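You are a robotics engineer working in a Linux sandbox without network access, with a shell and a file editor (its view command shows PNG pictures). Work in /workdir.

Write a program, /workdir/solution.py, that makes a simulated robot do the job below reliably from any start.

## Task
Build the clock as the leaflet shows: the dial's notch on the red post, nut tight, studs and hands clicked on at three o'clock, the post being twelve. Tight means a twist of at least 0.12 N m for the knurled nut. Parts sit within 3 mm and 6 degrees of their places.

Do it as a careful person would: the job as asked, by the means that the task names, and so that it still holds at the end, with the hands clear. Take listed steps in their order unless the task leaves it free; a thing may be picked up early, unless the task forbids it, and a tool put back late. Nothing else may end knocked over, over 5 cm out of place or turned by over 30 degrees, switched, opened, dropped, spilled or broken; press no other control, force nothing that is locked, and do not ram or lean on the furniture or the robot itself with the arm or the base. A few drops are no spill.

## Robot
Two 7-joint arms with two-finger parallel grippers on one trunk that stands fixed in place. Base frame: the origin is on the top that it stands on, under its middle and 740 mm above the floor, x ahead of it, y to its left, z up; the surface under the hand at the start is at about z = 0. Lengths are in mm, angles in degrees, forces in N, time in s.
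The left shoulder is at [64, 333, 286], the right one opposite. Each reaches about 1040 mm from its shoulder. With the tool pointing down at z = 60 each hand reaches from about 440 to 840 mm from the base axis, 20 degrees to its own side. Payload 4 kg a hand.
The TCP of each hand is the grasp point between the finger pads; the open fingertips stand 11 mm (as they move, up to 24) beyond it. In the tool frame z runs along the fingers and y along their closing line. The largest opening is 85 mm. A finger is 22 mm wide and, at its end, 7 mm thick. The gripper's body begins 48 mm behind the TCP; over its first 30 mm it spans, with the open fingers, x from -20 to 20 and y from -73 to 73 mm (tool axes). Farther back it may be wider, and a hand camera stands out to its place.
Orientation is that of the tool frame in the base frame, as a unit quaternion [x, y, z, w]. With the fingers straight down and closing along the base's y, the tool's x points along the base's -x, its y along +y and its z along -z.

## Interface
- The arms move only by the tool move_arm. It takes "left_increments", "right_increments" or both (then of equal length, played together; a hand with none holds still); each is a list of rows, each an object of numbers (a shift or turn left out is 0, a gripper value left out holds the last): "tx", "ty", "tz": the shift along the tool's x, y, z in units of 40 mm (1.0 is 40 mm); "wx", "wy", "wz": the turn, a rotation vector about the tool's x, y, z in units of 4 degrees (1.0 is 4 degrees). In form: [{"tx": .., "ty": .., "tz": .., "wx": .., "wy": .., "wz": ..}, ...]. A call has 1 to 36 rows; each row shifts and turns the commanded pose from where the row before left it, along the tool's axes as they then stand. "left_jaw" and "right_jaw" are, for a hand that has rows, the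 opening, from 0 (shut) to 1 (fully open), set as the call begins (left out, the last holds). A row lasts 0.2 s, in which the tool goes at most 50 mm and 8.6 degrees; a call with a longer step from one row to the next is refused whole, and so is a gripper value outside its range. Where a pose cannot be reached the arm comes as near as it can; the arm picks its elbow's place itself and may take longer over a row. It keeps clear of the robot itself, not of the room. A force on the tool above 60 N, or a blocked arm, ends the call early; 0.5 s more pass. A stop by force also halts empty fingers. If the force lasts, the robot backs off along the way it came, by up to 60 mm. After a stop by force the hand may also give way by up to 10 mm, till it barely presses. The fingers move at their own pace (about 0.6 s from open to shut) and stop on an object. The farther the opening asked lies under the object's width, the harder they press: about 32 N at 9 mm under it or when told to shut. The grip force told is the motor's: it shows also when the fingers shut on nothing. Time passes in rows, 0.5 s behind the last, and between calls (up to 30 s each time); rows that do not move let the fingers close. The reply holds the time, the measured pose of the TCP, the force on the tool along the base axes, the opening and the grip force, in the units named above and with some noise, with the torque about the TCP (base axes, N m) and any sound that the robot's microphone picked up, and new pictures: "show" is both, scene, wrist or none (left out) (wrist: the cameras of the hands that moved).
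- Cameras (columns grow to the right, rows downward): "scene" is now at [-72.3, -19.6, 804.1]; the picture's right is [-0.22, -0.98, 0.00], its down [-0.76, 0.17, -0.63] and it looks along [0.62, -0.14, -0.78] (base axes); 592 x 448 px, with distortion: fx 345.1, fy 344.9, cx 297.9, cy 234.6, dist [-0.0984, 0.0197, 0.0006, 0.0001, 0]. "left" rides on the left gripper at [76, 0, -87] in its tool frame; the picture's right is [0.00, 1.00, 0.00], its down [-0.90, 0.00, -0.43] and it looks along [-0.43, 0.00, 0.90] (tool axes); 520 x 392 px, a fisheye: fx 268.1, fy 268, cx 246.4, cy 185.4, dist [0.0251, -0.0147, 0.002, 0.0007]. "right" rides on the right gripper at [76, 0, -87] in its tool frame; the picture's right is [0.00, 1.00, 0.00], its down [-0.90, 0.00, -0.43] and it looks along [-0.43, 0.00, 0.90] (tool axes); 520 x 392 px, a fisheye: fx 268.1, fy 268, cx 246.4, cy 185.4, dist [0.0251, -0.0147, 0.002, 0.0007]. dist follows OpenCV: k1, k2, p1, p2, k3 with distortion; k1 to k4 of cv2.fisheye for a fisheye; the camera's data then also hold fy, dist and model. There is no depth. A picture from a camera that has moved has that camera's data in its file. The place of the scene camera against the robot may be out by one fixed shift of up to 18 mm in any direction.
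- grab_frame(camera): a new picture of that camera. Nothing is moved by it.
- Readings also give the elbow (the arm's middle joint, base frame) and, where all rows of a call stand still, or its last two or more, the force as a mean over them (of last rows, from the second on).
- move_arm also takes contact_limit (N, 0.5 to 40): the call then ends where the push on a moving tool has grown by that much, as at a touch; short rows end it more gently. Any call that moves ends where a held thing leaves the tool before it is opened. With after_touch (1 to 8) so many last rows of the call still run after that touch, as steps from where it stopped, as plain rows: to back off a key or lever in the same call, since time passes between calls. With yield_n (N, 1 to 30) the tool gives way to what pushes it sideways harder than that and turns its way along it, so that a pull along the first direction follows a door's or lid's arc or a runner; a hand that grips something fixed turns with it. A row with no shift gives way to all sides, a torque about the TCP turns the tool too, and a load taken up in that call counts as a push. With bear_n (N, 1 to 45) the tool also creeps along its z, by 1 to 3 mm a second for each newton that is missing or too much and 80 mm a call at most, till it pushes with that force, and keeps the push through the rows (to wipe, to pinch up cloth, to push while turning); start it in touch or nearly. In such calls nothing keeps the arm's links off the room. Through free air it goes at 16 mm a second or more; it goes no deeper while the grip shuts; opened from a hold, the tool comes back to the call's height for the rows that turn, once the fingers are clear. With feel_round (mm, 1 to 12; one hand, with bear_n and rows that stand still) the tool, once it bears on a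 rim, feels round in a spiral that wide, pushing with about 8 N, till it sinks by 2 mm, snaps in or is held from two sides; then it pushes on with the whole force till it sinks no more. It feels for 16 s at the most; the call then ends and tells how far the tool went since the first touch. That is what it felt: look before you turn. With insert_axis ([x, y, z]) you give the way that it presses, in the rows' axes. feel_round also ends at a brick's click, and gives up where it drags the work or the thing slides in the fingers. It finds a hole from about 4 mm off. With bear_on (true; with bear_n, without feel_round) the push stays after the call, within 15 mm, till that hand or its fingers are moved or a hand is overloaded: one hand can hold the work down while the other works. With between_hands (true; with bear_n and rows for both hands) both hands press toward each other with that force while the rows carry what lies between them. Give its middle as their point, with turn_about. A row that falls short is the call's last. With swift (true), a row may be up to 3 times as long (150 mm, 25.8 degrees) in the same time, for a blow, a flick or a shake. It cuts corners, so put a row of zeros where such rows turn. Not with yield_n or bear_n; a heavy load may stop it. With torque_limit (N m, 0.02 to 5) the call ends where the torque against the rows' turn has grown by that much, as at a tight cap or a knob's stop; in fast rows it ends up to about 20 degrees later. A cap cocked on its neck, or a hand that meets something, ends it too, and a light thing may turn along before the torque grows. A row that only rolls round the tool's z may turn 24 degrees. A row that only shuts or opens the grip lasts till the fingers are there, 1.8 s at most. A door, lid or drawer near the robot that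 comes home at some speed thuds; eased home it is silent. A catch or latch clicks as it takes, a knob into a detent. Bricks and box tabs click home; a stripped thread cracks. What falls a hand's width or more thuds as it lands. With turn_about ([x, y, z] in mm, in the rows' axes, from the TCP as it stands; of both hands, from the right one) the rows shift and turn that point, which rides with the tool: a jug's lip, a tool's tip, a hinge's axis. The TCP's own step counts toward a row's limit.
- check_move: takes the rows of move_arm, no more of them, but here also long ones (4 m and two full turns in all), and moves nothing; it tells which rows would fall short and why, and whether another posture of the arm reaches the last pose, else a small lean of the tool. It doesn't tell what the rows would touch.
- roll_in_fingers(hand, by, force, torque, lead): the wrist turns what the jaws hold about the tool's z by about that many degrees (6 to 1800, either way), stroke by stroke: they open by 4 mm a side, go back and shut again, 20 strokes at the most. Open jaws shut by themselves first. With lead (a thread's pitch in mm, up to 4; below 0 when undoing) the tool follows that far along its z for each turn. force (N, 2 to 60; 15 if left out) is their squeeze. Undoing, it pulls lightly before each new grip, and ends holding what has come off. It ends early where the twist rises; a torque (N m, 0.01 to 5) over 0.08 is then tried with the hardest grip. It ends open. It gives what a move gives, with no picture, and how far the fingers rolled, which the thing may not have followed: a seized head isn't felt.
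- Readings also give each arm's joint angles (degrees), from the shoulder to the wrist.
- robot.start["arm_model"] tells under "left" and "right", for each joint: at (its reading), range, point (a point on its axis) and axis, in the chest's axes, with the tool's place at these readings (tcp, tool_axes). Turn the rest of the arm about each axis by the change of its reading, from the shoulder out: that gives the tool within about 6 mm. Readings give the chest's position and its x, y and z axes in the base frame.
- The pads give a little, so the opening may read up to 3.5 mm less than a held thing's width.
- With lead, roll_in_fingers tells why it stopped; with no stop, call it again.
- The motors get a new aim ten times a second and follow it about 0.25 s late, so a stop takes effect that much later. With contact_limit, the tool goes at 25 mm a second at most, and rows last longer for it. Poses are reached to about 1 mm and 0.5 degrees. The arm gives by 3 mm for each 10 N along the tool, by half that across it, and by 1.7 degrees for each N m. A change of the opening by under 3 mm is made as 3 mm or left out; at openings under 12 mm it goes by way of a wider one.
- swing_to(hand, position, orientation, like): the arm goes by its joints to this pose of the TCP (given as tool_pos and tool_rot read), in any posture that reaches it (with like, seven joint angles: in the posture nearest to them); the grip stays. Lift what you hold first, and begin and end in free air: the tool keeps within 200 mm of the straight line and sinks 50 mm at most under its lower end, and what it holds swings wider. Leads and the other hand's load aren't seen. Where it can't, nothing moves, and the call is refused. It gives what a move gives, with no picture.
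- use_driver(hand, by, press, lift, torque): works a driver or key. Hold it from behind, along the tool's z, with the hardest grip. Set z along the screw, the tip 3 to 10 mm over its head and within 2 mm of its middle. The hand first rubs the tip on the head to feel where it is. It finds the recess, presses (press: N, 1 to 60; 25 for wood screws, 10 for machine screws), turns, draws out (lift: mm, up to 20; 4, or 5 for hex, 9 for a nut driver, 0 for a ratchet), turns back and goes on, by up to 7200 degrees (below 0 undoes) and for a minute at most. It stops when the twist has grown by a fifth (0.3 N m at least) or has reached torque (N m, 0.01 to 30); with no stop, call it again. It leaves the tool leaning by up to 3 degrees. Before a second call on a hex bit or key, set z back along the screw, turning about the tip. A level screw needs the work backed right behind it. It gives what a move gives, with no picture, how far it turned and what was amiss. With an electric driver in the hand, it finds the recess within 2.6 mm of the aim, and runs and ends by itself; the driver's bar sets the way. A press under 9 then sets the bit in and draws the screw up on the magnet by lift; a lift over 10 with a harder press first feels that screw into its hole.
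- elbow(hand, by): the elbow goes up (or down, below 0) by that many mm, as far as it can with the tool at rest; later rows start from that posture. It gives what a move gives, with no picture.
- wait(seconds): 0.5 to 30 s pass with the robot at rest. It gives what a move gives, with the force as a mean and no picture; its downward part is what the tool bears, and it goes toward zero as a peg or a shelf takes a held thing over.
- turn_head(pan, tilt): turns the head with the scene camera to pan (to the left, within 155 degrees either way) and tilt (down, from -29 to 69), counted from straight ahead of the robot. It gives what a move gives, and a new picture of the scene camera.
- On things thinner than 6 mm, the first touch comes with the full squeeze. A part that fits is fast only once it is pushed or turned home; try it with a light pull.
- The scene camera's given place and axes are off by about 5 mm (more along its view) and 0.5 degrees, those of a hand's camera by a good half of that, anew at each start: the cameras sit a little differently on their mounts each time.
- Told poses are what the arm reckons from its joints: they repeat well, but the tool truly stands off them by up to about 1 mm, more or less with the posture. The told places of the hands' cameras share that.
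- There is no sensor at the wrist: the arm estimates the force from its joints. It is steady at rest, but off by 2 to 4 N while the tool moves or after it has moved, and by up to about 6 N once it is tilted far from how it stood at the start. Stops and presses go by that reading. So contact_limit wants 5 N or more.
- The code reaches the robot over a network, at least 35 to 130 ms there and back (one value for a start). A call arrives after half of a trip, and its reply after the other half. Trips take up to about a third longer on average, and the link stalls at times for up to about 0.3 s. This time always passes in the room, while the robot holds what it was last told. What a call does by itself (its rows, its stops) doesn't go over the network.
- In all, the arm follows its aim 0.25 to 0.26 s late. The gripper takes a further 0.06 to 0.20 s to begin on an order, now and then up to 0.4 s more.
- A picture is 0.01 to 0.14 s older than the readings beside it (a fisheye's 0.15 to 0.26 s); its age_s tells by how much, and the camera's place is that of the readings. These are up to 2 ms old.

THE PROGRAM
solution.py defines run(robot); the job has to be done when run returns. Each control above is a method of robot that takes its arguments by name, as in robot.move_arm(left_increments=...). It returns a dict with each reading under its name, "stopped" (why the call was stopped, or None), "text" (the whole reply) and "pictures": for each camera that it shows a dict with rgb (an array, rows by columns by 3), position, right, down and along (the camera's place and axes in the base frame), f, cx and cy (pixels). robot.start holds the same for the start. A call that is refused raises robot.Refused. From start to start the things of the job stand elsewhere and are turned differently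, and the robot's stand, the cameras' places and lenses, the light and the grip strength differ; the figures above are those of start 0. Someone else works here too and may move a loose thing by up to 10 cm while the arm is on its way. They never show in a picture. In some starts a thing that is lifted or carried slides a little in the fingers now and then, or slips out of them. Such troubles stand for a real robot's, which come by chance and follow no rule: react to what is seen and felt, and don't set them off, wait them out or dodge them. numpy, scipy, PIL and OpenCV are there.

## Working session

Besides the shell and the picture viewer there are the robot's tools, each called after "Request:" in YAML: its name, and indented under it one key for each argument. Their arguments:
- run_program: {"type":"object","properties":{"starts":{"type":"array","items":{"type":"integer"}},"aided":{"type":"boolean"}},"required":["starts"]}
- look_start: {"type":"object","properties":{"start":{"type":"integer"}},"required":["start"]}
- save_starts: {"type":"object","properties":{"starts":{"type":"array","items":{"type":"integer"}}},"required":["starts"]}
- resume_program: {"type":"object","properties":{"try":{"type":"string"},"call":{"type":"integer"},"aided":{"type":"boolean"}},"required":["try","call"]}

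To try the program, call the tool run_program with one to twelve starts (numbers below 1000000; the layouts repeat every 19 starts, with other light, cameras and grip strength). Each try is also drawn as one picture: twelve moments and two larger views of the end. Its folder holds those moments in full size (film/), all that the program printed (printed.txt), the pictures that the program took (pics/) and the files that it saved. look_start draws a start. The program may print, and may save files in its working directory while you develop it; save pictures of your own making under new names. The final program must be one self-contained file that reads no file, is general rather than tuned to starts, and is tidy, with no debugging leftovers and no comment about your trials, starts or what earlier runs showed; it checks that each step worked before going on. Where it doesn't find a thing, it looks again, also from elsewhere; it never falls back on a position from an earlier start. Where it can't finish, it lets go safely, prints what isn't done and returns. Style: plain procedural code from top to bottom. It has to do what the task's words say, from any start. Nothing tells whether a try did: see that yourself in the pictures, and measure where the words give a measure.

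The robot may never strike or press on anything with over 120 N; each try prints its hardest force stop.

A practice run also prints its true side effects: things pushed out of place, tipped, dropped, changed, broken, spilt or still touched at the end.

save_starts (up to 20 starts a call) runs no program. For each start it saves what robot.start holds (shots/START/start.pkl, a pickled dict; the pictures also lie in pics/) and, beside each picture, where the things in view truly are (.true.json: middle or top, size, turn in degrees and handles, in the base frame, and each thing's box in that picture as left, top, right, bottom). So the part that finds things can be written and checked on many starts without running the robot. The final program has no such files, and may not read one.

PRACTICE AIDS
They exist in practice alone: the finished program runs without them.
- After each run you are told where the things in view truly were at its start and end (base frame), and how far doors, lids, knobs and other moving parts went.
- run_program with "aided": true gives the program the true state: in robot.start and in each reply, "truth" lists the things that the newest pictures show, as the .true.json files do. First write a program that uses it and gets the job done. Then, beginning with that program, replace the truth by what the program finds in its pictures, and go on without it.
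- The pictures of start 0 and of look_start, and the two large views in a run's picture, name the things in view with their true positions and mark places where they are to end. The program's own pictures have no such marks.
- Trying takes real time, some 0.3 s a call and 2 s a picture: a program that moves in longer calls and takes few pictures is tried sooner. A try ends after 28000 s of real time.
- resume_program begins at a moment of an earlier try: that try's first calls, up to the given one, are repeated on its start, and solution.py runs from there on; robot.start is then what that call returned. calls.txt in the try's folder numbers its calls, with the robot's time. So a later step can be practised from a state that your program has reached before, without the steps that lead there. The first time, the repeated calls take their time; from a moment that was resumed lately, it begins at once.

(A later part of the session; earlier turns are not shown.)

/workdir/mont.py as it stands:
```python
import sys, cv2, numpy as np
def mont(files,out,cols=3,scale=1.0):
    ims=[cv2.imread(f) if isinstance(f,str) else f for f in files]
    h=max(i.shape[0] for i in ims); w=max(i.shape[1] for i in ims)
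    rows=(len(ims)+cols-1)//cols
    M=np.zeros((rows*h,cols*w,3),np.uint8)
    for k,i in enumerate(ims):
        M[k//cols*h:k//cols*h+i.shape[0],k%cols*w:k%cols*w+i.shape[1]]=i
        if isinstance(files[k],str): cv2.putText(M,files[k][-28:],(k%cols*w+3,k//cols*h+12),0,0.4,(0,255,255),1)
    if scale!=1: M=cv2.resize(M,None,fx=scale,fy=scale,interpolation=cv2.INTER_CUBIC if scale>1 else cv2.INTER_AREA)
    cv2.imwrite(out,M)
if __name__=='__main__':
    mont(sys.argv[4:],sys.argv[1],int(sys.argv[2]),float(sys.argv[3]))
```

```bash
cd /workdir && cat src/e_grasp.py src/f_dial.py
```

```text
# ---------------------------------------------------------------- picking up and putting down

def fixed_obstacles(with_hands=True):
    """Points along the upper edges of the fixtures, the jig and what is built on it."""
    blocks = [RACK, BAR] + [(*rest[:4], 24) for rest in HAND_RESTS if with_hands]
    on_board = [box(half_x, half_y, z, spacing=2) + [x, y, 0, 0, 0] for x, y, half_x, half_y, z in blocks]
    on_jig = [box(86, 86, 14), JIG_RIM, ring(3.5, 69, middle=(RED_POST_RADIUS, 0))]
    if "movement" in known["fitted"]:
        on_jig += [ring(8, 71), ring(2, SHAFT_TOP)]
    if "dial" in known["fitted"]:
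        on_jig += [ring(DIAL_RADIUS, 61, count=120)] + [ring(6, 69, middle=HOLE_RADIUS * heading(way)[:2]) for way in known["studded"]]
    return np.vstack([to_base(known["board"], np.vstack(on_board)[:, :3]), to_base(known["jig"], np.vstack(on_jig)[:, :3])])


def brass_around(views, place, reach):
    """Points on the tops of the brass things round a place: where all views that see a point show brass."""
    brass, sighted = True, False
    for view in views:
        top, seen, points = top_view(view, brassiness(view), place, 15, reach, 1.0)
        brass, sighted = brass & ((top > 0.24) | ~seen), sighted | seen
    solid = cv2.morphologyEx((brass & sighted).astype(np.uint8), cv2.MORPH_OPEN, np.ones((4, 4), np.uint8))
    return points[cv2.dilate(solid, np.ones((3, 3), np.uint8)) > 0] + 4.5 * UP


def clearance(points, position, rotation, inner, opening):
    """The least distance of these points from the gripper, its fingers anywhere between two openings."""
    x, y, z = ((points - position) @ rotation).T
    back, half = tip_reach(inner) - z, opening / 2
    half_x = np.interp(back, [20, 37, 48, 85, 100, 115], [11, 14, 20, 20, 38, 48])
    half_y = np.interp(back, [10, 18, 37, 48, 85, 100, 115], [half + 7.5, half + 14, half + 19, half + 33, 64 + half / 5, 64, 50])
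    between = np.minimum(inner / 2 - np.abs(y), 68 - back)
    return float(np.min(np.max([np.abs(x) - half_x, np.abs(y) - half_y, between, -back], 0), initial=50))


def choose_grasp(kind, place, obstacles, yaws, slides, usable):
    """The freest grasp of a part for which usable(grip) holds, as a grip with the tool's pose and the room round it."""
    width, options = PARTS[kind]["width"], []
    obstacles = obstacles[np.hypot(*(obstacles - place[:3]).T[:2]) < 110]
    for lean in (0, -6, -12, -18, -24):
        for (rank, tips), yaw, slide in product(enumerate(PARTS[kind]["tips"]), yaws, slides):
            rotation = downward(yaw, lean)
            position = place[:3] + (tips - 11 * np.sin(np.radians(lean))) * UP + slide * heading(yaw) - tip_reach(width) * rotation[:, 2]
            grip = dict(kind=kind, lean=lean, yaw=yaw - place[3], offset=(place[:3] - position) @ rotation, tips=tips, pose=(position, rotation))
            if (tips < 0 and place[2] != BAR[4]) or not reachable(position, rotation) or not usable(grip):
                continue
            above = obstacles[obstacles[:, 2] > place[2] + tips]
            for spare in (13, 10) if kind == "movement" else (10, 7, 4.5):
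                room = clearance(above, position, rotation, width, width + spare)
                merit = (min(room, 3) + 2 * min(room, 1) - 0.15 * abs(slide - slides[0]) + 0.25 * spare - 2.5 * rank
                         - 0.002 * abs(roll_of(yaw, place) - roll_now()))
                options.append((merit, dict(grip, room=room, opening=width + spare)))
        if any(grip["room"] > 0 for _, grip in options):
            break
    return max(options, key=lambda option: option[0])[1] if options else None


def holding(grip):
    return -5 < gap() - PARTS[grip["kind"]]["width"] < 2.5 and known["reply"]["right_grip_force"] > 0.6


def plan_grasp(kind, place, views, yaws, slides=(0, -3, 3, -5, 5, -7, 7), usable=lambda grip: True):
    brass = brass_around(views, place, 60 + PARTS[kind]["width"] / 4)
    others = brass[np.hypot(*(brass - place[:3]).T[:2]) > PARTS[kind]["width"] / 2 + (5.5 if kind == "lying stud" else 2.5)]
    grip = choose_grasp(kind, place, np.vstack([fixed_obstacles(kind not in HANDS), others]), yaws, slides, usable)
    if grip is None:
        raise Trouble("the %s is out of reach" % kind)
    log("  grasp", {key: np.round(value, 1).tolist() for key, value in grip.items() if key not in ("kind", "pose")}, yaw_of(grip["pose"][1]))
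    return grip


def pick_up(grip, place):
    """Takes a part as planned, after a last look at it. False where it has moved or didn't come along."""
    kind, (position, rotation), part = grip["kind"], grip["pose"], PARTS[grip["kind"]]
    travel(position + 32 * UP, yaw_of(rotation), grip["lean"], height=pose()[0][2], jaw=grip["opening"])
    seen, share = measure(kind, [look()], place, 0.0)
    log("  last look", seen - place, share)
    if share < 0.35 or apart(seen, place) > 2.5:
        return False
    error = at(seen - place, 0) / 2
    resting = grip["tips"] == 0
    approach(position + error + resting * 2 * UP, rotation, limit=6)
    if resting:
        shift(-4.5 * UP, step=0.8, contact_limit=5)
    if pose()[0][2] < position[2] + 2.5:
        grip["offset"] = (place[:3] + error - pose()[0]) @ pose()[1] * [1, 0, 1]
        set_jaw(part["width"] - part["squeeze"])
    if not holding(grip):
        set_jaw(grip["opening"])
    shift(30 * UP, step=8)
    return holding(grip)


def check_grip(grip, view):
    """Measures where the held part sits in the fingers now."""
    (position, rotation), kind = view["tool"], grip["kind"]
    place = np.r_[position + rotation @ grip["offset"], yaw_of(rotation) - grip["yaw"]]
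    along = np.r_[heading(yaw_of(rotation)), 0]
    turns = np.arange(-12, 13, 2) if kind in HANDS else [0]
    start = clearest(kind, view, [place + slide * along + [0, 0, 0, angle] for slide in np.arange(-7, 7.1, 0.5) for angle in turns])
    seen, share = measure(kind, [view], start, 0.0)
    log("  in hand", (seen - place)[:3] @ rotation, seen[3] - place[3], share, "true", true_offset(place) @ rotation)
    if share > 0.45:
        grip["offset"], grip["yaw"] = (seen[:3] - position) @ rotation * [1, 0, 1], yaw_of(rotation) - seen[3]


def seating(grip, seat, ways):
    """The tool's pose that puts the held part at a seat, turned one of these ways, both in the clock's axes; or None."""
    for way in ways:
        rotation = downward(known["jig"][3] + way + grip["yaw"], grip["lean"])
        position = to_base(known["jig"], seat) - rotation @ grip["offset"]
        if reachable(position, rotation):
            return position, rotation
    return None


def bring_over(grip, seat, ways):
    """Carries the held part over its seat and measures both. Gives the pose that seats it, or None where it was lost."""
    for _ in range(4):
        goal = seating(grip, seat, ways)
        if goal is None:
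            raise Trouble("the seat of the %s is out of reach" % grip["kind"])
        travel(at(goal[0], TRAVEL_Z), yaw_of(goal[1]), grip["lean"])
        if not holding(grip):
            return None
        view = look()
        if not track_jig(view):
            find_jig_again(grip["lean"])
            continue
        check_grip(grip, view)
        better = seating(grip, seat, ways)
        if better is not None and apart(better[0], goal[0]) < 10 and abs(wrap(yaw_of(better[1]) - yaw_of(goal[1]))) < 20:
            return better
    raise Trouble("the jig doesn't stay in its place")


def fetch(name, hints, seat, ways):
    """Finds a part, picks it up and brings it over its seat. Gives the grip and the pose that seats it, or None."""
    kind, place, views = find(name, hints)
    hints[:] = [place]
    if kind != name:
        hints[:] = turn_stud_over(kind, place, views)
        return None
    round_part = not PARTS[name]["turns"]
    yaws = np.arange(0, 360, 10) if round_part else place[3] + np.arange(0, 360, 180 if name in HANDS else 90)
    slides = {"movement": (0, -6, 6, -12, 12), "hour hand": (0,), "minute hand": (0,)}.get(name, (0, -3, 3, -5, 5, -7, 7))
    grip = plan_grasp(kind, place, views, yaws, slides, lambda grip: seating(dict(grip, yaw=grip["yaw"] * (not round_part)), seat, ways))
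    if not pick_up(grip, place):
        return None
    hints.clear()
    if round_part:
        grip["yaw"] = 0.0
    goal = bring_over(grip, seat, ways)
    return None if goal is None else (grip, *goal)


def let_go(grip, spare, z):
    """Opens the fingers a little and lifts the tool to the height z."""
    set_jaw(PARTS[grip["kind"]]["width"] + spare)
    move(at(known["aim"]["right"][0], z), step=8, still=2)


# ---------------------------------------------------------------- the dial

DIAL = np.vstack([ring(84.7, 6, 6, count=72)[2:-1]]
                 + [ring(-3.75, 6, middle=HOLE_RADIUS * heading(way)[:2], count=10) for way in (90, 180, 270)])
PINCH_DEPTH = 20.0


def notch_way(view, dial):
    """The direction from the dial's middle to its red notch."""
    rim = np.array([[at(dial, dial[2] + 6) + radius * heading(way) for way in range(360)] for radius in (76, 78, 80, 82)])
    return float(uniform_filter1d(sample(redness(view), project(view, rim)).mean(0), 11, mode="wrap").argmax())


def sight_dial(guess):
    """Looks at the dial on its pedestal; gives its place, the yaw pointing to its notch."""
    for z in (170, 230):
        travel(at(guess, z) - 85 * heading(bearing(guess)), bearing(guess) + 180, min(lean_for(guess), -20), jaw=85)
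        view = look()
        place, _ = match(view, brightness(view), guess, guess[2] + 6, 110, 2, rimmed(9, disc(DIAL_RADIUS, 70)), 95)[0]
        place, _ = fit_place([view], brightness, ring(84.7, 6, 6, count=72), np.r_[at(place, guess[2]), 0], [10, 10, 0, 0], (8, 4))
        place, share = fit_place([view], brightness, DIAL, np.r_[place[:3], notch_way(view, place)], [3, 3, 0, 5])
        log("  dial", place, share)
        if share > 0.7:
            return place
    raise Trouble("the dial is not on its pedestal")


def spin_dial(middle, top, angle, yaw, lean):
    """Turns the dial about its middle by the friction of the open fingertips; yaw is the tool's at half the angle."""
    def touching(part, z):
        rotation = downward(yaw + (part - 0.5) * angle, lean)
        return at(middle, z) - rotation @ [-11, 0, tip_reach(85)], rotation

    travel(touching(0, top + 25)[0], yaw - angle / 2, lean, jaw=85)
    move(*touching(0, top + 7), step=10)
    move(*touching(0, top - 8), step=1.5, contact_limit=5)
    z = (pose()[0] + pose()[1] @ [-11, 0, tip_reach(85)])[2] - 4
    move(*touching(0, z), step=2, still=1)
    follow("right", [touching(part, z) for part in np.linspace(0.1, 1, 10)], swing=5, still=1)
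    move(*touching(1, top + 30), step=10)


def pinching(way, tilt):
    """Tool pointing along way and down by tilt, one finger above the other, its camera on the left."""
    along, side = heading(way) * np.cos(np.radians(tilt)) - UP * np.sin(np.radians(tilt)), heading(way + 90)
    return np.c_[side, np.cross(along, side), along]


def wedge_gap(angle):
    """The opening at which fingers that stand at this angle to the dial touch both of its faces."""
    return (6 + PINCH_DEPTH * np.sin(np.radians(angle))) / np.cos(np.radians(angle))


def rim_pose(dial, way, lifted):
    """The tool's pose at the near rim while the dial is tipped by lifted over the far edge of its pedestal."""
    rotation, opening = pinching(way, 40 - lifted), wedge_gap(40 - 2 * lifted)
    corner = dial[:3] + 35 * heading(way) - 120 * pinching(way, lifted)[:, 2]
    return corner + rotation @ [0, opening / 2, PINCH_DEPTH - tip_reach(opening)], rotation


def pinch_way(dial):
    """The direction to pinch the dial in that keeps the gripper farthest from the jig."""
    def room(way):
        return min(clearance(obstacles, *rim_pose(dial, way, lifted), 0, wedge_gap(40 - 2 * lifted) + 8) for lifted in (0, 10, 20))

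    obstacles, straight = fixed_obstacles(), known["board"][3] + 180
    log("  pinch rooms", [round(room(straight + angle)) for angle in range(-30, 16, 5)])
    return straight + max(range(-30, 16, 5), key=lambda angle: min(room(straight + angle), 8) - abs(angle + 20) / 50)


def lift_dial(dial, way):
    """Wedges the fingers on the dial's rim, tips it until they lie flat on it, and lifts it. False where it stays behind."""
    position, rotation = rim_pose(dial, way, 0)
    travel(at(dial, 150) - 120 * heading(way), way - 90)
    before = position - 40 * rotation[:, 2]
    if not arrive([(before + 60 * UP, rotation), (before, rotation)], jaw=wedge_gap(40) + 8):
        raise Trouble("the dial is out of reach")
    if move(position, rotation, step=5, contact_limit=8, still=1)["stopped"] and np.linalg.norm(pose()[0] - position) > 4:
        move(before, rotation, step=10)
        return False
    set_jaw(0)
    follow("right", [rim_pose(dial, way, lifted) for lifted in np.linspace(2, 20, 10)], step=10, still=2)
    shift(40 * UP, step=8)
    return holding_dial()


def holding_dial():
    return 2 < gap() < 9


def lay_dial(dial, way):
    """Carries the pinched dial over the shaft and lowers it there, its notch at the red post."""
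    def carrying(middle, z, way, tilt):
        return at(middle, z) - pinching(way, tilt) @ [0, -3, DIAL_RADIUS - PINCH_DEPTH + tip_reach(6)], pinching(way, tilt)

    jig = known["jig"]
    final = way + wrap(jig[3] - dial[3])
    arrive([carrying(dial, TRAVEL_Z, way, 20), carrying(jig, TRAVEL_Z, final, 8)], step=20, swing=4)
    if not holding_dial():
        raise Trouble("the dial slipped out of the fingers")
    approach(*carrying(jig, 65, final, 8), (33, 27, 22, 0), limit=5)
    log("  dial lowered to", (pose()[0] - carrying(jig, 0, final, 8)[0]))
    set_jaw(18)
    shift(-35 * heading(final), step=3, contact_limit=10)
    arrive([(known["aim"]["right"][0] + 80 * UP, known["aim"]["right"][1])])
    arrive([(at(jig, 190) - 60 * heading(final), downward(final - 90))], jaw=85)


def dial_on_jig():
    """Measures the dial on the jig from two sides: its place, and its tilt about x and y."""
    jig, views = known["jig"], []
    for roll in (130, 230) if roll_now() < 180 else (230, 130):
        travel(at(jig, 150) - 10 * heading(bearing(jig) + roll), bearing(jig) + roll, jaw=85)
        views.append(look())
    start = np.r_[at(jig, SEAT["dial"] + 3), jig[3], 0, 0]
    dial, _ = fit_place(views, brightness, ring(84.7, 6, 6, count=72), start, [5, 5, 5, 0, 4, 4], (14, 8, 4))
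    dial, share = fit_place(views, brightness, DIAL, np.r_[dial[:3], notch_way(views[0], dial), dial[4:]], [3, 3, 3, 5, 3, 3])
    log("  dial on jig", dial - np.r_[jig, 0, 0], share)
    if share < 0.6 or apart(dial, jig) > 6:
        raise Trouble("the dial is not on the shaft")
    return dial


def fit_dial():
    """Turns the dial on its pedestal so that it arrives notch to post, carries it over and sees that it lies flat."""
    dial = to_base(known["board"], PEDESTAL)
    for _ in range(10):
        dial = sight_dial(dial)
        way, jig = pinch_way(dial), known["jig"]
        final = known["board"][3] + wrap(jig[3] - known["board"][3], 90) + 180 - 27
        missing = wrap(jig[3] - (final - way) - dial[3])
        log("  dial way", way, "final", final, "missing", missing)
        if abs(missing) > 6:
            spin_dial(dial, dial[2] + 6, np.clip(missing / 0.95, -72, 72), bearing(dial) + 180, min(lean_for(dial), -15))
        elif lift_dial(dial, way):
            break
    else:
        raise Trouble("the dial could not be picked up")
    lay_dial(dial, way)
    for attempt in range(5):
        dial, jig = dial_on_jig(), known["jig"]
        off = wrap(jig[3] - dial[3])
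        if abs(dial[2] - SEAT["dial"]) < 2 and np.hypot(*dial[4:]) < 2 and abs(off) < 3:
            known["jig"], known["landmark"] = np.r_[dial[:2], 0, dial[3]], (brightness, DIAL + [0, 0, SEAT["dial"], 0, 0])
            return
        yaw = min((jig[3], jig[3] + 180), key=lambda yaw: abs(roll_of(yaw, jig) - 180))
        spin_dial(jig, dial[2] + 6, off + np.sign(off) * (1 + attempt), yaw, -8)
    raise Trouble("the dial doesn't lie flat with its notch on the post")
```

```bash
cd /workdir && cat src/g_steps.py src/h_turn.py src/y_run.py src/zdev.py build.py lg.sh ed.py z.py mv.py
```

```text
# ---------------------------------------------------------------- the other parts, in the leaflet's order

BUSH = ring(4, BUSH_TOP, 18.5, count=20)
FREE_WAYS = (0, 180, 90, 270, 45, 135, 225, 315)


def height_at(name, seat, way=0.0):
    """Measures a part that stands over its seat, from where the tool is: its place, and the share of its outline."""
    view = look()
    track_jig(view)
    place = np.r_[to_base(known["jig"], seat), known["jig"][3] + way]
    turns = np.arange(-14, 15, 2) if name in HANDS else [0]
    start = clearest(name, view, [place + [0, 0, rise, angle] for rise in range(-1, 20) for angle in turns])
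    seen, share = measure(name, [view], start, 3.0, 0.4)
    log("  height", name, seen - place, share)
    return seen - place, share


def fit_movement():
    hints, seat = [], [0, 0, SEAT["movement"]]
    for _ in range(6):
        fetched = fetch("movement", hints, seat, (0, 90, 180, 270))
        if fetched is None:
            continue
        grip, position, rotation = fetched
        if approach(position + 9 * UP, rotation):
            shift(-11 * UP, step=1.5, contact_limit=6)
        log("  movement at", pose()[0] - position)
        let_go(grip, 12, 100)
        jig = known["jig"]
        views = close_views(at(jig, SEAT["movement"]))
        track_jig(views[0])
        jig = known["jig"]
        body, share = fit_place(views, darkness, box(28.3, 28.3, 16, 9), np.r_[at(jig, SEAT["movement"] + 2), jig[3]], [3, 3, 4, 4], (7, 4, 3, 2))
        shaft, shown = fit_place(views, yellowness, BUSH, np.r_[at(body, 0), 0], [2, 2, 0, 0])
        log("  movement seat", body - jig, share, shaft - jig, shown)
        if share > 0.6 and apart(body, jig) < 2 and body[2] < SEAT["movement"] + 1 and apart(shaft, jig) < 2.5:
            known["landmark"] = red_light, JIG_RIM - np.r_[to_local(jig, shaft[:3]), 0, 0]
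            known["jig"] = np.r_[shaft[:3], jig[3]]
            return
        hints[:] = [body]
    raise Trouble("the movement doesn't sit in the jig")


def thread_on(name, hints):
    """Lowers a washer or the nut over the shaft and lets go of it. Gives the height that it got down to, or None."""
    seat = [0, 0, SEAT[name]]
    ways = sorted(FREE_WAYS, key=lambda way: abs(roll_of(known["jig"][3] + way, known["jig"]) - 180))
    fetched = fetch(name, hints, seat, ways)
    for attempt in range(3):
        if fetched is None:
            return None
        grip, position, rotation = fetched
        last = SEAT[name] + 1.3 - min(grip["tips"], 0)
        approach(position + (last - SEAT[name]) * UP, rotation, np.array([SHAFT_TOP + 9, SHAFT_TOP + 3, 79.5, 72.5, last]) - last, limit=5)
        reached = SEAT[name] + pose()[0][2] - position[2]
        log("  threaded to", reached, pose()[0] - position)
        if not holding(grip):
            reached = SHAFT_TOP
            break
        if reached < 75 or attempt == 2:
            break
        goal = bring_over(grip, seat, ways)
        fetched = None if goal is None else (grip, *goal)
    let_go(grip, 10, 115)
    return reached


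def fit_washer(name):
    hints = []
    for _ in range(5):
        reached = thread_on(name, hints)
        if reached is None:
            continue
        error, share = height_at(name, [0, 0, SEAT[name]])
        if reached > BUSH_TOP - 3 and error[2] > 3 and share > 0.4:
            press_home(known["jig"], yaw_of(pose()[1]), 0, 11, SEAT[name] + 4, 6)
            error, share = height_at(name, [0, 0, SEAT[name]])
        if reached < BUSH_TOP - 3 or (error[2] < 3 and share > 0.3):
            return
    raise Trouble("the %s isn't on the shaft" % name)


def screw_down():
    """Rolls the nut down its thread until it resists with more than the twist asked for. False where it never does."""
    for _ in range(7):
        yaw = bearing(known["jig"]) + 180
        travel(at(known["jig"], 118), yaw, height=118, jaw=26)
        track_jig(look())
        approach(at(known["jig"], SEAT["nut"] + 4 + tip_reach(16)), downward(yaw), (16, 8, 0))
        reply = command("roll_in_fingers", hand="right", by=1800, force=20, torque=0.18, lead=0.75)
        known["aim"]["right"] = pose()
        move(at(pose()[0], 118), step=8, still=2)
        if "torque asked" in str(reply["stopped"]):
            return True
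        error, share = height_at("nut top", [0, 0, SEAT["nut"]])
    return False


def fit_nut():
    hints = []
    for _ in range(5):
        if thread_on("nut", hints) is None:
            continue
        error, share = height_at("nut top", [0, 0, SEAT["nut"]])
        if share > 0.4 and error[2] < 10 and screw_down():
            error, share = height_at("nut top", [0, 0, SEAT["nut"]])
            if error[2] < 2.5:
                return
    raise Trouble("the nut isn't tight")


def snapped():
    return "snap" in known["sounds"]


def feel_in(push):
    """Feels the held part into its seat and pushes it home."""
    shift(STILL, still=3, bear_n=push, feel_round=3, insert_axis=[float(value) for value in -UP @ pose()[1]])
    known["aim"]["right"] = pose()


def press_home(point, yaw, lean, opening, top, most=40):
    """Presses on a part with the fingertips, either side of what stands in its middle, until it clicks or is down at top."""
    rotation = downward(yaw, lean)
    position = at(point, top) - tip_reach(opening) * rotation[:, 2]
    start = max(position[2] + 22, 113)
    travel(at(position, start), yaw, lean, height=pose()[0][2], jaw=opening)
    approach(position, rotation, (start - position[2], start - position[2] - 3, 0), limit=6)
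    for _ in range(14):
        if snapped() or force()[2] > most or pose()[0][2] < position[2] - 3:
            break
        shift(-2 * UP, still=1)
    log("  pressed to", pose()[0] - position, force())
    move(at(position, start + 3), step=8, still=2)


def fit_stud(way):
    hints, seat = [], HOLE_RADIUS * heading(way) + SEAT["stud"] * UP
    ways = way + np.array(FREE_WAYS[:2] if way == 0 else FREE_WAYS)
    for _ in range(10):
        fetched = fetch("stud", hints, seat, ways)
        if fetched is None:
            continue
        grip, position, rotation = fetched
        known["sounds"] = ""
        approach(position + 2 * UP, rotation, (16, 10, 5, 0), limit=5)
        log("  stud at", pose()[0] - position)
        feel_in(20)
        log("  stud at", pose()[0] - position)
        let_go(grip, 8, 115)
        error, share = height_at("stud", seat)
        if not snapped() and share > 0.4:
            press_home(to_base(known["jig"], seat), yaw_of(rotation) + 90 * (way == 0), grip["lean"], 0, SEAT["stud"] + 8)
            error, share = height_at("stud", seat)
        if snapped():
            known["studded"].append(way)
            return
        hints[:] = [to_base(known["jig"], seat)]
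    raise Trouble("a stud isn't clicked in")


def fit_studs():
    """The hole nearest to the rack comes last: studs that lie wrong are stood up in it."""
    for way in sorted((0, 90, 180, 270), key=lambda way: -abs(wrap(known["jig"][3] + way - known["board"][3]))):
        fit_stud(way)


def fit_hand(name):
    hints, seat, way = [], [0, 0, SEAT[name]], -90 if name == "hour hand" else 0
    for _ in range(5):
        fetched = fetch(name, hints, seat, [way])
        if fetched is None:
            continue
        grip, position, rotation = fetched
        known["sounds"] = ""
        approach(position + 2 * UP, rotation, np.array([SHAFT_TOP + 8, SHAFT_TOP + 2.5, SEAT[name] + 2]) - SEAT[name] - 2, limit=5)
        log("  hand at", pose()[0] - position)
        feel_in(20 if name == "hour hand" else 14)
        log("  hand at", pose()[0] - position)
        let_go(grip, 10, 130)
        error, share = height_at(name, seat, way)
        if not snapped() and share > 0.4:
            press_home(known["jig"], yaw_of(rotation), grip["lean"], 7, SEAT[name] + 5.5)
            error, share = height_at(name, seat, way)
        if snapped():
            return
        hints[:] = [to_base(known["jig"], seat)]
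    raise Trouble("the %s isn't clicked on" % name)


# ---------------------------------------------------------------- studs that lie wrong

def free_spot(grip, lean, views):
    """The tool's pose that sets the held stud down on a free patch of the board, leaning by so much."""
    board, options = known["board"], []
    brass = brass_around(views, to_base(board, [230, -40, 0]), 170)
    obstacles = np.vstack([fixed_obstacles(), brass[::3]])
    middle = grip["offset"] + 4 * UP @ grip["pose"][1]
    for u, v, angle in product(range(130, 200, 15), range(-110, 21, 15), (0, -15, 15, -30)):
        rotation, point = downward(board[3] + angle, lean), to_base(board, [u, v, BOARD[4] + 7])
        position = point - rotation @ middle
        room = min(clearance(obstacles, position, rotation, 12, 24), np.hypot(*(obstacles - point).T[:2]).min() - 22)
        options.append((min(room, 10) - abs(v + 50) / 100 - abs(angle) / 30, room, position, rotation, point))
    best = max(options, key=lambda option: option[0])
    log("  free spot", best[1], to_local(board, best[4]), yaw_of(best[3]) - board[3])
    return best[2:]


def lay_stud(grip, lean):
    """Sets the held stud down on its side on the board; gives the point where it lies."""
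    travel(to_base(known["board"], [210, -40, 170]), known["board"][3] + 90)
    position, rotation, point = free_spot(grip, lean, [look()])
    travel(position + 35 * UP, yaw_of(rotation), lean)
    approach(position - 1.5 * UP, rotation, (14, 7, 0), limit=5)
    set_jaw(16)
    set_jaw(22)
    shift(30 * UP, step=6)
    return at(point, BOARD[4])


def stand_stud(grip):
    """Turns a stud that was picked up lying, and drops its pin into the dial's nearest hole; gives that point."""
    way = min((0, 90, 180, 270), key=lambda way: abs(wrap(known["jig"][3] + way - known["board"][3])))
    seat = HOLE_RADIUS * heading(way) + SEAT["stud"] * UP
    upright = dict(kind="stud", lean=-86, yaw=0.0, offset=grip["offset"] + 6 * UP @ grip["pose"][1] + [-4, 0, 0])
    rotation = downward(known["jig"][3] + way, upright["lean"])
    travel(to_base(known["jig"], seat + 25 * UP) - rotation @ upright["offset"], yaw_of(rotation), upright["lean"])
    if holding(grip):
        view = look()
        track_jig(view)
        check_grip(upright, view)
        position = to_base(known["jig"], seat) - rotation @ upright["offset"]
        approach(position + 1.5 * UP, rotation, (14, 8, 5, 0), limit=5)
        log("  stood at", pose()[0] - position)
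        set_jaw(20)
        shift(30 * UP, step=6)
    return to_base(known["jig"], seat)


def turn_stud_over(kind, place, views):
    """Gives a stud that lies wrong a quarter turn; gives the places to look for it at afterwards."""
    yaws = [place[3]] if kind == "lying stud" else np.arange(0, 360, 10)
    grip = plan_grasp(kind, place, views, yaws, (-7, -6, -8))
    if not pick_up(grip, place):
        return [place]
    return [stand_stud(grip) if kind == "lying stud" else lay_stud(grip, -66)]


# ---------------------------------------------------------------- the job

STEPS = [("movement", fit_movement), ("rubber washer", lambda: fit_washer("rubber washer")), ("dial", fit_dial),
         ("brass washer", lambda: fit_washer("brass washer")), ("nut", fit_nut), ("studs", fit_studs),
         ("hour hand", lambda: fit_hand("hour hand")), ("minute hand", lambda: fit_hand("minute hand"))]


def survey():
    move(at(pose()[0], 370))
    move([330, 220, 380], hand="left")
    find_board()
    find_jig()
    measure_board()


def park():
    travel(to_base(known["board"], [200, 0, 280]), known["board"][3] + 45, jaw=85)


def run(robot):
    known.update(robot=robot, reply=robot.start, sounds="", fitted=[], studded=[], mount={"right": np.zeros(6), "scene": np.zeros(6)})
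    known["aim"] = {hand: pose(hand) for hand in ("left", "right")}
    try:
        survey()
        for name, step in STEPS:
            step()
            known["fitted"].append(name)
    except Trouble as trouble:
        print("Stopped: %s. Not done: %s." % (trouble, ", ".join(name for name, _ in STEPS if name not in known["fitted"])))
    park()
# ---- development hooks
import pickle as _pk, sys as _sys
np.set_printoptions(linewidth=200, suppress=True, precision=2)
_look, _command, _print = look, command, print
_log = open("log.txt", "w")
def log(*a): _print(*a, file=_log, flush=True)
def print(*a): log(*a); _print(*a)
def _state(): return {k: ((x[0].__name__, x[1]) if k == "landmark" else x) for k, x in known.items() if k not in ("robot", "reply")}
def _truth(r):
    if "truth" in r: known["truth"] = r["truth"]
def tru(name):
    return [t for t in known.get("truth", []) if t["name"] == name]
def look(camera="right"):
    r = known["robot"].grab_frame(camera=camera); _truth(r)
    v = view_of(r["pictures"][camera], camera)
    n = known["npic"] = known.get("npic", 0) + 1
    d = {k: x for k, x in v.items() if k not in ("image", "free")}
    known["ncall"] = known.get("ncall", 0) + 1
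    d["known"] = _state()
    d["who"] = [_sys._getframe(i).f_code.co_name for i in (1, 2)]
    _pk.dump(d, open("v%03d.pkl" % n, "wb"))
    log("   [%d] pic %d %s %s" % (known["ncall"], n, camera, d["who"]))
    if "truth" in r: open("truth.txt", "a").write("pic %d: %s\n" % (n, "; ".join("%s %s y%s t%s" % (t["name"], t["centre"], t["yaw"], t["tilt"]) for t in r["truth"] if t["name"] not in ("leaflet", "clock work board"))))
    return v
def command(name, **a):
    known["ncall"] = known.get("ncall", 0) + 1
    r = _command(name, **a)
    h = "left" if ("left_increments" in a or a.get("hand") == "left") else "right"
    opts = {k.replace("_increments", "").replace("contact_limit", "cl"): (len(x) if k.endswith("increments") else (round(x, 2) if isinstance(x, float) else x)) for k, x in a.items() if k not in ("position", "orientation", "like") and x is not None}
    extra = {k: x for k, x in r.items() if not k.startswith(("left", "right", "chest", "head", "stopped")) and k not in ("text", "pictures", "t", "stopped", "truth")}
    e = pose(h)[0] - known["aim"][h][0]
    log("   [%d] t%.0f %s%s p%s e%s F%s g%s/%s %s %s" % (known["ncall"], r["t"], "" if name == "move_arm" else name, str(opts).replace("'", ""), r[h + "_tool_pos"], np.round(e, 1), r[h + "_ft_force"], r[h + "_finger_gap"], r[h + "_grip_force"], (r["stopped"] or "")[:250], str(extra)[:500] if extra else ""))
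    open("texts.txt", "a").write("[%d] %s\n" % (known["ncall"], r["text"]))
    return r
def mark(label):
    _pk.dump(_state(), open("state_%s.pkl" % label, "wb")); log("== mark", label, "call", known.get("ncall", 0))
def begin(robot, path=None):
    known.update(robot=robot, reply=robot.start, sounds="", fitted=[], studded=[], mount={c: np.zeros(6) for c in ("left", "right", "scene")})
    known["aim"] = {h: pose(h) for h in ("left", "right")}
    _truth(robot.start)
    if path:
        known.update(_pk.loads(path))
        if "landmark" in known: known["landmark"] = globals()[known["landmark"][0]], known["landmark"][1]
def true_offset(place):
    T = [np.array(t["centre"]) - place[:3] for t in known.get("truth", [])]
    return min(T, key=lambda d: np.hypot(*d[:2]) + 0.3 * abs(d[2] - 5)) if T else np.zeros(3)
"""build.py exp.py [run label]: solution.py = src + dev hooks + experiment"""
import sys,glob,pickle
s=''.join(open(f).read() for f in sorted(glob.glob('/workdir/src/[a-y]_*.py')))
if len(sys.argv)>1:
    s+='\n'+open('/workdir/src/zdev.py').read()
    st=None
    if len(sys.argv)>2:
        d=pickle.load(open(glob.glob(f'/workdir/runs/{sys.argv[2]}*/state_{sys.argv[3]}.pkl')[0],'rb')); st=pickle.dumps(d); print('resume at call',d['ncall'])
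    s+=f'\nSTATE={st!r}\nLABEL={(sys.argv[3] if st else None)!r}\n'+open(sys.argv[1]).read()
open('/workdir/solution.py','w').write(s.rstrip('\n')+'\n')
compile(s,'solution.py','exec')
#!/bin/bash
# lg.sh run [from-regex] [to-regex] : the log without plain moves
f=runs/$1/log.txt
sed -n "/${2:-.}/,/${3:-zzzz}/p" $f | grep -v "^   \[[0-9]*\] t[0-9]* {right: [0-9]*\(, right_jaw: [0-9.]*\)\?} .*g[0-9./]*  *$" | grep -v "^   \[[0-9]*\] pic" | sed 's/; the commanded pose is now the measured one//; s/stopped in row \([0-9]*\) (right hand)/STOP\1/; s/the right tool went since the first touch/went/' | cut -c1-${W:-190}
"""ed(file, old, new): exact, unique replacement"""
def ed(f,a,b,n=1):
    f='/workdir/src/'+f; s=open(f).read()
    assert s.count(a)==n,(f,s.count(a),a[:60])
    open(f,'w').write(s.replace(a,b))
def edfun(f,name,new):
    import re
    f='/workdir/src/'+f; s=open(f).read()
    m=re.search(r'^def %s\(.*?(?=^\n\n\S|^\n\n\n|\Z)'%name,s,re.S|re.M); assert m,name
    open(f,'w').write(s[:m.start()]+new.strip('\n')+'\n'+s[m.end():])
"""z.py run ids z half : zoom on the jig's middle (or tool tip with z<0)"""
from off import *
run=sys.argv[1]; L=[]
for i in eval(sys.argv[2]):
    v=V(run,i,True); z=float(sys.argv[3]); h=int(sys.argv[4]) if len(sys.argv)>4 else 40
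    p=at(known['jig'],z) if z>0 else v['tool'][0]+v['tool'][1][:,2]*-z
    px=project(v,p[None]); im=over(v,px,sc=int(190/h),half=h,mid=px[0]); cv2.putText(im,str(i),(3,14),0,0.5,(0,255,255),1); L.append(im)
mont(L,'v/m.png',4)
import sys,pickle,glob,cv2,numpy as np
from mont import mont
def rgb(f): return pickle.load(open(f,'rb'))['rgb'][:,:,::-1].copy()
def show(run,ids,out,cols=3,scale=1,crop=None):
    L=[]
    import os
    for i in [i for i in ids if os.path.exists(f'runs/{run}/v{i:03d}.pkl')]:
        im=rgb(f'runs/{run}/v{i:03d}.pkl')
        if crop: im=im[crop[1]:crop[3],crop[0]:crop[2]]
        im=cv2.resize(im,None,fx=scale,fy=scale,interpolation=cv2.INTER_CUBIC)
        cv2.putText(im,str(i),(3,14),0,0.5,(0,255,255),1); L.append(im)
    mont(L,out,cols)
if __name__=='__main__':
    a=sys.argv
    show(a[1],eval(a[2]),'v/m.png',int(a[3]) if len(a)>3 else 3,float(a[4]) if len(a)>4 else 1,eval(a[5]) if len(a)>5 else None)
```

```bash
cd /workdir && cat full.py off.py; ls runs | tail -8; ./lg.sh 020_start0 'mark dial' | head -70
```

```text
def run(robot):
    begin(robot,STATE)
    import traceback
    try:
        if STATE is None: survey(); mark('survey')
        for name, step in STEPS:
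            if name in known['fitted']: continue
            step(); known["fitted"].append(name); mark(name.replace(' ','_'))
        print('all done')
    except Trouble as trouble:
        print("Stopped:", trouble, known['fitted'])
    except Exception:
        print(traceback.format_exc()[-900:])
    park()
"""offline helpers: load the program's source and saved views"""
import pickle,glob,sys,cv2,numpy as np,time
np.set_printoptions(linewidth=200,suppress=True,precision=2)
for _f in sorted(glob.glob('/workdir/src/[a-y]_*.py')): exec(compile(open(_f).read(),_f,'exec'))
from mont import mont
known['mount']={c:np.zeros(6) for c in ('left','right','scene')}
def R(run): return run if '/' in run else glob.glob(f'/workdir/runs/{run}')[0]
def V(run,i,use=False):
    v=pickle.load(open(f'{R(run)}/v{i:03d}.pkl','rb'))
    v["image"]=cv2.GaussianBlur(np.asarray(v["rgb"],np.float32),(0,0),0.6); v["free"]=np.ones(v["image"].shape[:2],np.uint8)
    if use:
        known.update(v['known'])
        if isinstance(known.get('landmark',[0])[0],str): known['landmark']=globals()[known['landmark'][0]],known['landmark'][1]
    if v['camera']!='scene': mask_gripper(v)
    return v
def TR(run):
    T={}
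    for t in pickle.load(open(R(run)+'/truth.pkl','rb')).values(): T.setdefault(t['name'],[]).append(t)
    return T
def over(v,pix,sc=4,half=None,mid=None,mask=False):
    pix=np.concatenate(pix) if isinstance(pix,list) else pix
    im=v['rgb'][:,:,::-1].copy()
    if mask: im[v['free']==0]=im[v['free']==0]//2+np.array([40,0,0],np.uint8)
    mid=(pix.min(0)+pix.max(0))/2 if mid is None else np.array(mid,float)
    half=int((pix.max(0)-pix.min(0)).max()/2+8) if half is None else half
    o=np.round(mid).astype(int)-half
    im=cv2.warpAffine(im,np.array([[sc,0,-o[0]*sc],[0,sc,-o[1]*sc]],float),(int(2*half*sc),int(2*half*sc)),flags=cv2.INTER_CUBIC)
    for u in (pix-o)*sc: cv2.circle(im,(int(round(u[0])),int(round(u[1]))),1,(0,255,0),-1)
    return im
RUNS=['006_start1','006_start12']+['007_start%d'%s for s in (4,7,13,14,15,18)]
def log(*a): pass
known['fitted']=[]
def true_offset(p): return np.zeros(3)
018_start36
018_start37
019_start0
019_start12
019_start7
020_start0
020_start12
020_start7
== mark dial call 100
  candidates brass washer [(0.26, [139.0, -22.0]), (0.16, [296.0, -90.0]), (0.06, [60.0, 30.0]), (0.06, [241.0, 6.0]), (0.05, [314.0, -127.0]), (0.04, [222.0, -133.0])]
  found nut [ 523.51 -194.11    7.22    0.  ] 0.6964285714285714
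  found brass washer [464.31 -33.82  15.45   0.  ] 0.7142857142857143
  grasp {'lean': 0, 'yaw': 310.0, 'offset': [-7.0, -0.0, 22.7], 'tips': -1.5, 'room': 3.0, 'opening': 26} -50.00000000000001
  last look [-0.13 -0.06  0.    0.  ] 0.42857142857142855
   [114] t176 {right: 3, cl: 6} p[459.5, -27.8, 45.8] e[-0.3  1.  -0.1] F[0.1, 0.7, 1.0] g26.5/0.0  
   [115] t177 {right: 3, cl: 6} p[460.4, -28.5, 38.9] e[0.5 0.6 0. ] F[0.4, 0.0, 1.0] g26.5/0.0  
  track [-0.25 -0.23  0.    0.49] 0.8095238095238095
  in hand [ 1.18  0.58 -0.01] 0.0 0.9 true [ 1.17 -0.01 -1.32]
   [121] t187 {right: 3, cl: 5} p[594.5, -324.8, 110.1] e[ 0.6  0.2 -0.5] F[-0.2, 1.4, 0.6] g16.1/19.5  
   [122] t189 {right: 4, cl: 5} p[594.0, -325.2, 102.0] e[ 0.4 -0.  -0.7] F[0.8, 0.6, -0.4] g16.1/19.4  
   [123] t190 {right: 3, cl: 5} p[594.1, -325.3, 95.6] e[ 0.5 -0.1 -0.3] F[0.6, -0.1, 0.1] g16.1/19.3  
   [124] t191 {right: 4, cl: 5} p[594.3, -325.1, 94.1] e[0.8 0.1 7. ] F[0.1, 0.0, 0.5] g16.1/19.7 STOP3: the force on the tool changed by as much as was asked; the commanded pose now lies on
  threaded to 71.24189455671791 [ 0.34  0.1  10.24]
  track [ 0.2   0.14  0.   -0.16] 0.7377049180327869
  height brass washer [-0.14  0.16  6.46  0.  ] 0.32142857142857145
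  candidates brass washer [(0.27, [139.0, -22.0]), (0.06, [240.0, 6.0]), (0.05, [315.0, -122.0]), (0.04, [278.0, -111.0]), (0.04, [222.0, -133.0]), (0.04, [326.0, -10.0])]
  found nut [ 523.38 -193.94    7.05    0.  ] 0.8214285714285714
  found lying stud [ 433.07 -136.83   10.54  217.01] 0.4838709677419355
  candidates brass washer [(0.29, [139.0, -22.0]), (0.05, [245.0, 3.0]), (0.04, [325.0, -12.0]), (0.03, [205.0, -12.0]), (0.02, [129.0, -24.0]), (0.02, [282.0, -12.0])]
  candidates brass washer [(0.22, [139.0, -23.0]), (0.1, [247.0, 3.0]), (0.09, [281.0, -116.0]), (0.08, [228.0, -132.0]), (0.03, [205.0, -21.0])]
  found lying stud [492.56 -31.73  11.   148.64] 0.4032258064516129
  candidates brass washer [(0.3, [139.0, -22.0]), (0.09, [245.0, 1.0]), (0.02, [205.0, -22.0])]
  candidates brass washer [(0.14, [313.0, -127.0]), (0.11, [238.0, 3.0]), (0.08, [220.0, -133.0]), (0.08, [274.0, -112.0]), (0.04, [200.0, -21.0]), (0.03, [219.0, 64.0])]
  found lying stud [473.13   2.25   8.2    8.48] 0.45161290322580644
  found lying stud [542.38 -53.7    8.51 336.03] 0.41935483870967744
  candidates brass washer [(0.17, [137.0, -23.0]), (0.02, [-256.0, 62.0]), (0.01, [-270.0, 41.0])]
Stopped: the brass washer is nowhere in sight ['movement', 'rubber washer', 'dial']
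```

```bash
cd /workdir && ./lg.sh 020_start12 'mark dial' | head -40
```

```text
== mark dial call 96
  candidates brass washer [(0.23, [128.0, 28.0]), (0.17, [296.0, -90.0]), (0.07, [366.0, 17.0]), (0.06, [297.0, 20.0]), (0.05, [216.0, -119.0]), (0.04, [326.0, -10.0])]
  found nut [ 554.77 -312.23    7.24    0.  ] 0.8035714285714286
  found brass washer [ 521.68 -109.75   15.87    0.  ] 0.625
  grasp {'lean': 0, 'yaw': 260.0, 'offset': [0.0, 0.0, 24.2], 'tips': 0, 'room': 3.3, 'opening': 26} -100.0
  last look [0.  0.5 0.  0. ] 0.6428571428571429
   [110] t167 {right: 3, cl: 6} p[521.3, -109.4, 48.7] e[ 0.1 -0.  -0.2] F[0.5, -1.5, 1.0] g25.5/0.1  
   [111] t168 {right: 3, cl: 6} p[521.4, -109.9, 42.6] e[-0.  -0.5  0.4] F[-0.7, -1.4, 0.6] g25.5/0.1  
   [112] t170 {right: 6, cl: 5} p[521.6, -109.7, 40.0] e[ 0.2 -0.3  2.3] F[-2.5, -1.9, 4.4] g25.5/0.1  
  found brass washer [ 521.38 -109.85   14.98    0.  ] 0.6785714285714286
  grasp {'lean': 0, 'yaw': 260.0, 'offset': [0.0, 0.0, 24.2], 'tips': 0, 'room': 3.3, 'opening': 26} -100.0
  last look [0.18 0.66 0.   0.  ] 0.6785714285714286
   [123] t183 {right: 3, cl: 6} p[521.9, -109.5, 49.1] e[0.  0.  0.2] F[0.0, -1.4, -2.1] g25.8/0.1  
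   [124] t184 {right: 3, cl: 6} p[521.1, -109.8, 41.9] e[-0.6 -0.3 -0.1] F[-0.8, -1.6, -1.6] g25.8/0.1  
   [125] t186 {right: 6, cl: 5} p[521.5, -109.7, 40.0] e[-0.2 -0.2  2.5] F[-1.3, -2.2, 2.4] g25.8/0.0  
  found brass washer [ 522.32 -109.78   15.64    0.  ] 0.6964285714285714
  grasp {'lean': 0, 'yaw': 260.0, 'offset': [0.0, 0.0, 24.2], 'tips': 0, 'room': 3.2, 'opening': 26} -100.0
  last look [0.14 0.39 0.   0.  ] 0.6428571428571429
   [136] t199 {right: 3, cl: 6} p[522.4, -109.5, 49.1] e[-0.5  0.  -0.7] F[-1.1, -1.6, -1.9] g25.5/0.0  
   [137] t200 {right: 3, cl: 6} p[522.9, -109.4, 42.2] e[ 0.   0.1 -0.6] F[-0.9, -0.3, -2.0] g25.5/0.1  
   [138] t202 {right: 6, cl: 5} p[522.8, -109.3, 40.1] e[-0.1  0.2  1.8] F[-1.1, -0.3, 1.7] g25.5/0.0  
  found brass washer [ 522.52 -109.89   15.51    0.  ] 0.6785714285714286
  grasp {'lean': 0, 'yaw': 260.0, 'offset': [0.0, 0.0, 24.2], 'tips': 0, 'room': 3.2, 'opening': 26} -100.0
  last look [0.11 0.07 0.   0.  ] 0.6071428571428571
   [148] t213 {right: 3, cl: 6} p[522.1, -110.1, 49.3] e[-0.7  0.  -0.3] F[-0.3, 0.5, -2.1] g26.2/0.0  
   [149] t214 {right: 3, cl: 6} p[523.0, -110.2, 41.9] e[-0.  -0.2 -0.7] F[0.6, -0.8, -1.6] g26.2/0.1  
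   [150] t216 {right: 6, cl: 5} p[523.1, -110.2, 40.3] e[ 0.1 -0.2  2.2] F[0.5, -0.7, -0.8] g26.2/0.1 STOP6: the force on the tool changed by as much as was asked; the commanded pose now lie
  found lying stud [511.1  -99.14   4.75  45.14] 0.43548387096774194
  candidates brass washer [(0.24, [128.0, 28.0]), (0.08, [366.0, 17.0]), (0.06, [302.0, 19.0]), (0.05, [69.0, 58.0]), (0.05, [288.0, -75.0]), (0.04, [216.0, -114.0])]
  found nut [ 554.99 -312.2     8.55    0.  ] 0.8035714285714286
  found lying stud [ 397.6  -132.6     9.68  239.16] 0.6290322580645161
  found stud [ 440.34 -184.69    7.12    0.  ] 0.4642857142857143
  candidates brass washer [(0.12, [129.0, 27.0]), (0.06, [368.0, 11.0]), (0.05, [301.0, 21.0]), (0.03, [205.0, -13.0]), (0.03, [326.0, -12.0]), (0.02, [326.0, -24.0])]
  candidates brass washer [(0.26, [128.0, 27.0]), (0.08, [218.0, -119.0]), (0.08, [286.0, -79.0]), (0.08, [297.0, 22.0]), (0.06, [292.0, -62.0]), (0.03, [205.0, -22.0])]
  found lying stud [ 595.32 -148.9     9.46  120.4 ] 0.3548387096774194
  found lying stud [ 517.46 -128.33    6.83   65.68] 0.6290322580645161
  candidates brass washer [(0.24, [128.0, 28.0]), (0.03, [205.0, -22.0]), (0.02, [-191.0, 15.0]), (0.02, [220.0, -23.0])]
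  candidates brass washer [(0.09, [213.0, -116.0]), (0.09, [299.0, 18.0]), (0.05, [364.0, 14.0]), (0.05, [283.0, -79.0]), (0.04, [293.0, -60.0]), (0.04, [202.0, -22.0])]
  candidates brass washer [(0.01, [-253.0, 58.0]), (0.01, [-266.0, 37.0]), (0.01, [-272.0, -173.0]), (0.01, [-194.0, 18.0]), (0.01, [-219.0, 64.0]), (0.01, [-203.0, 53.0])]
Stopped: the brass washer is nowhere in sight ['movement', 'rubber washer', 'dial']
```

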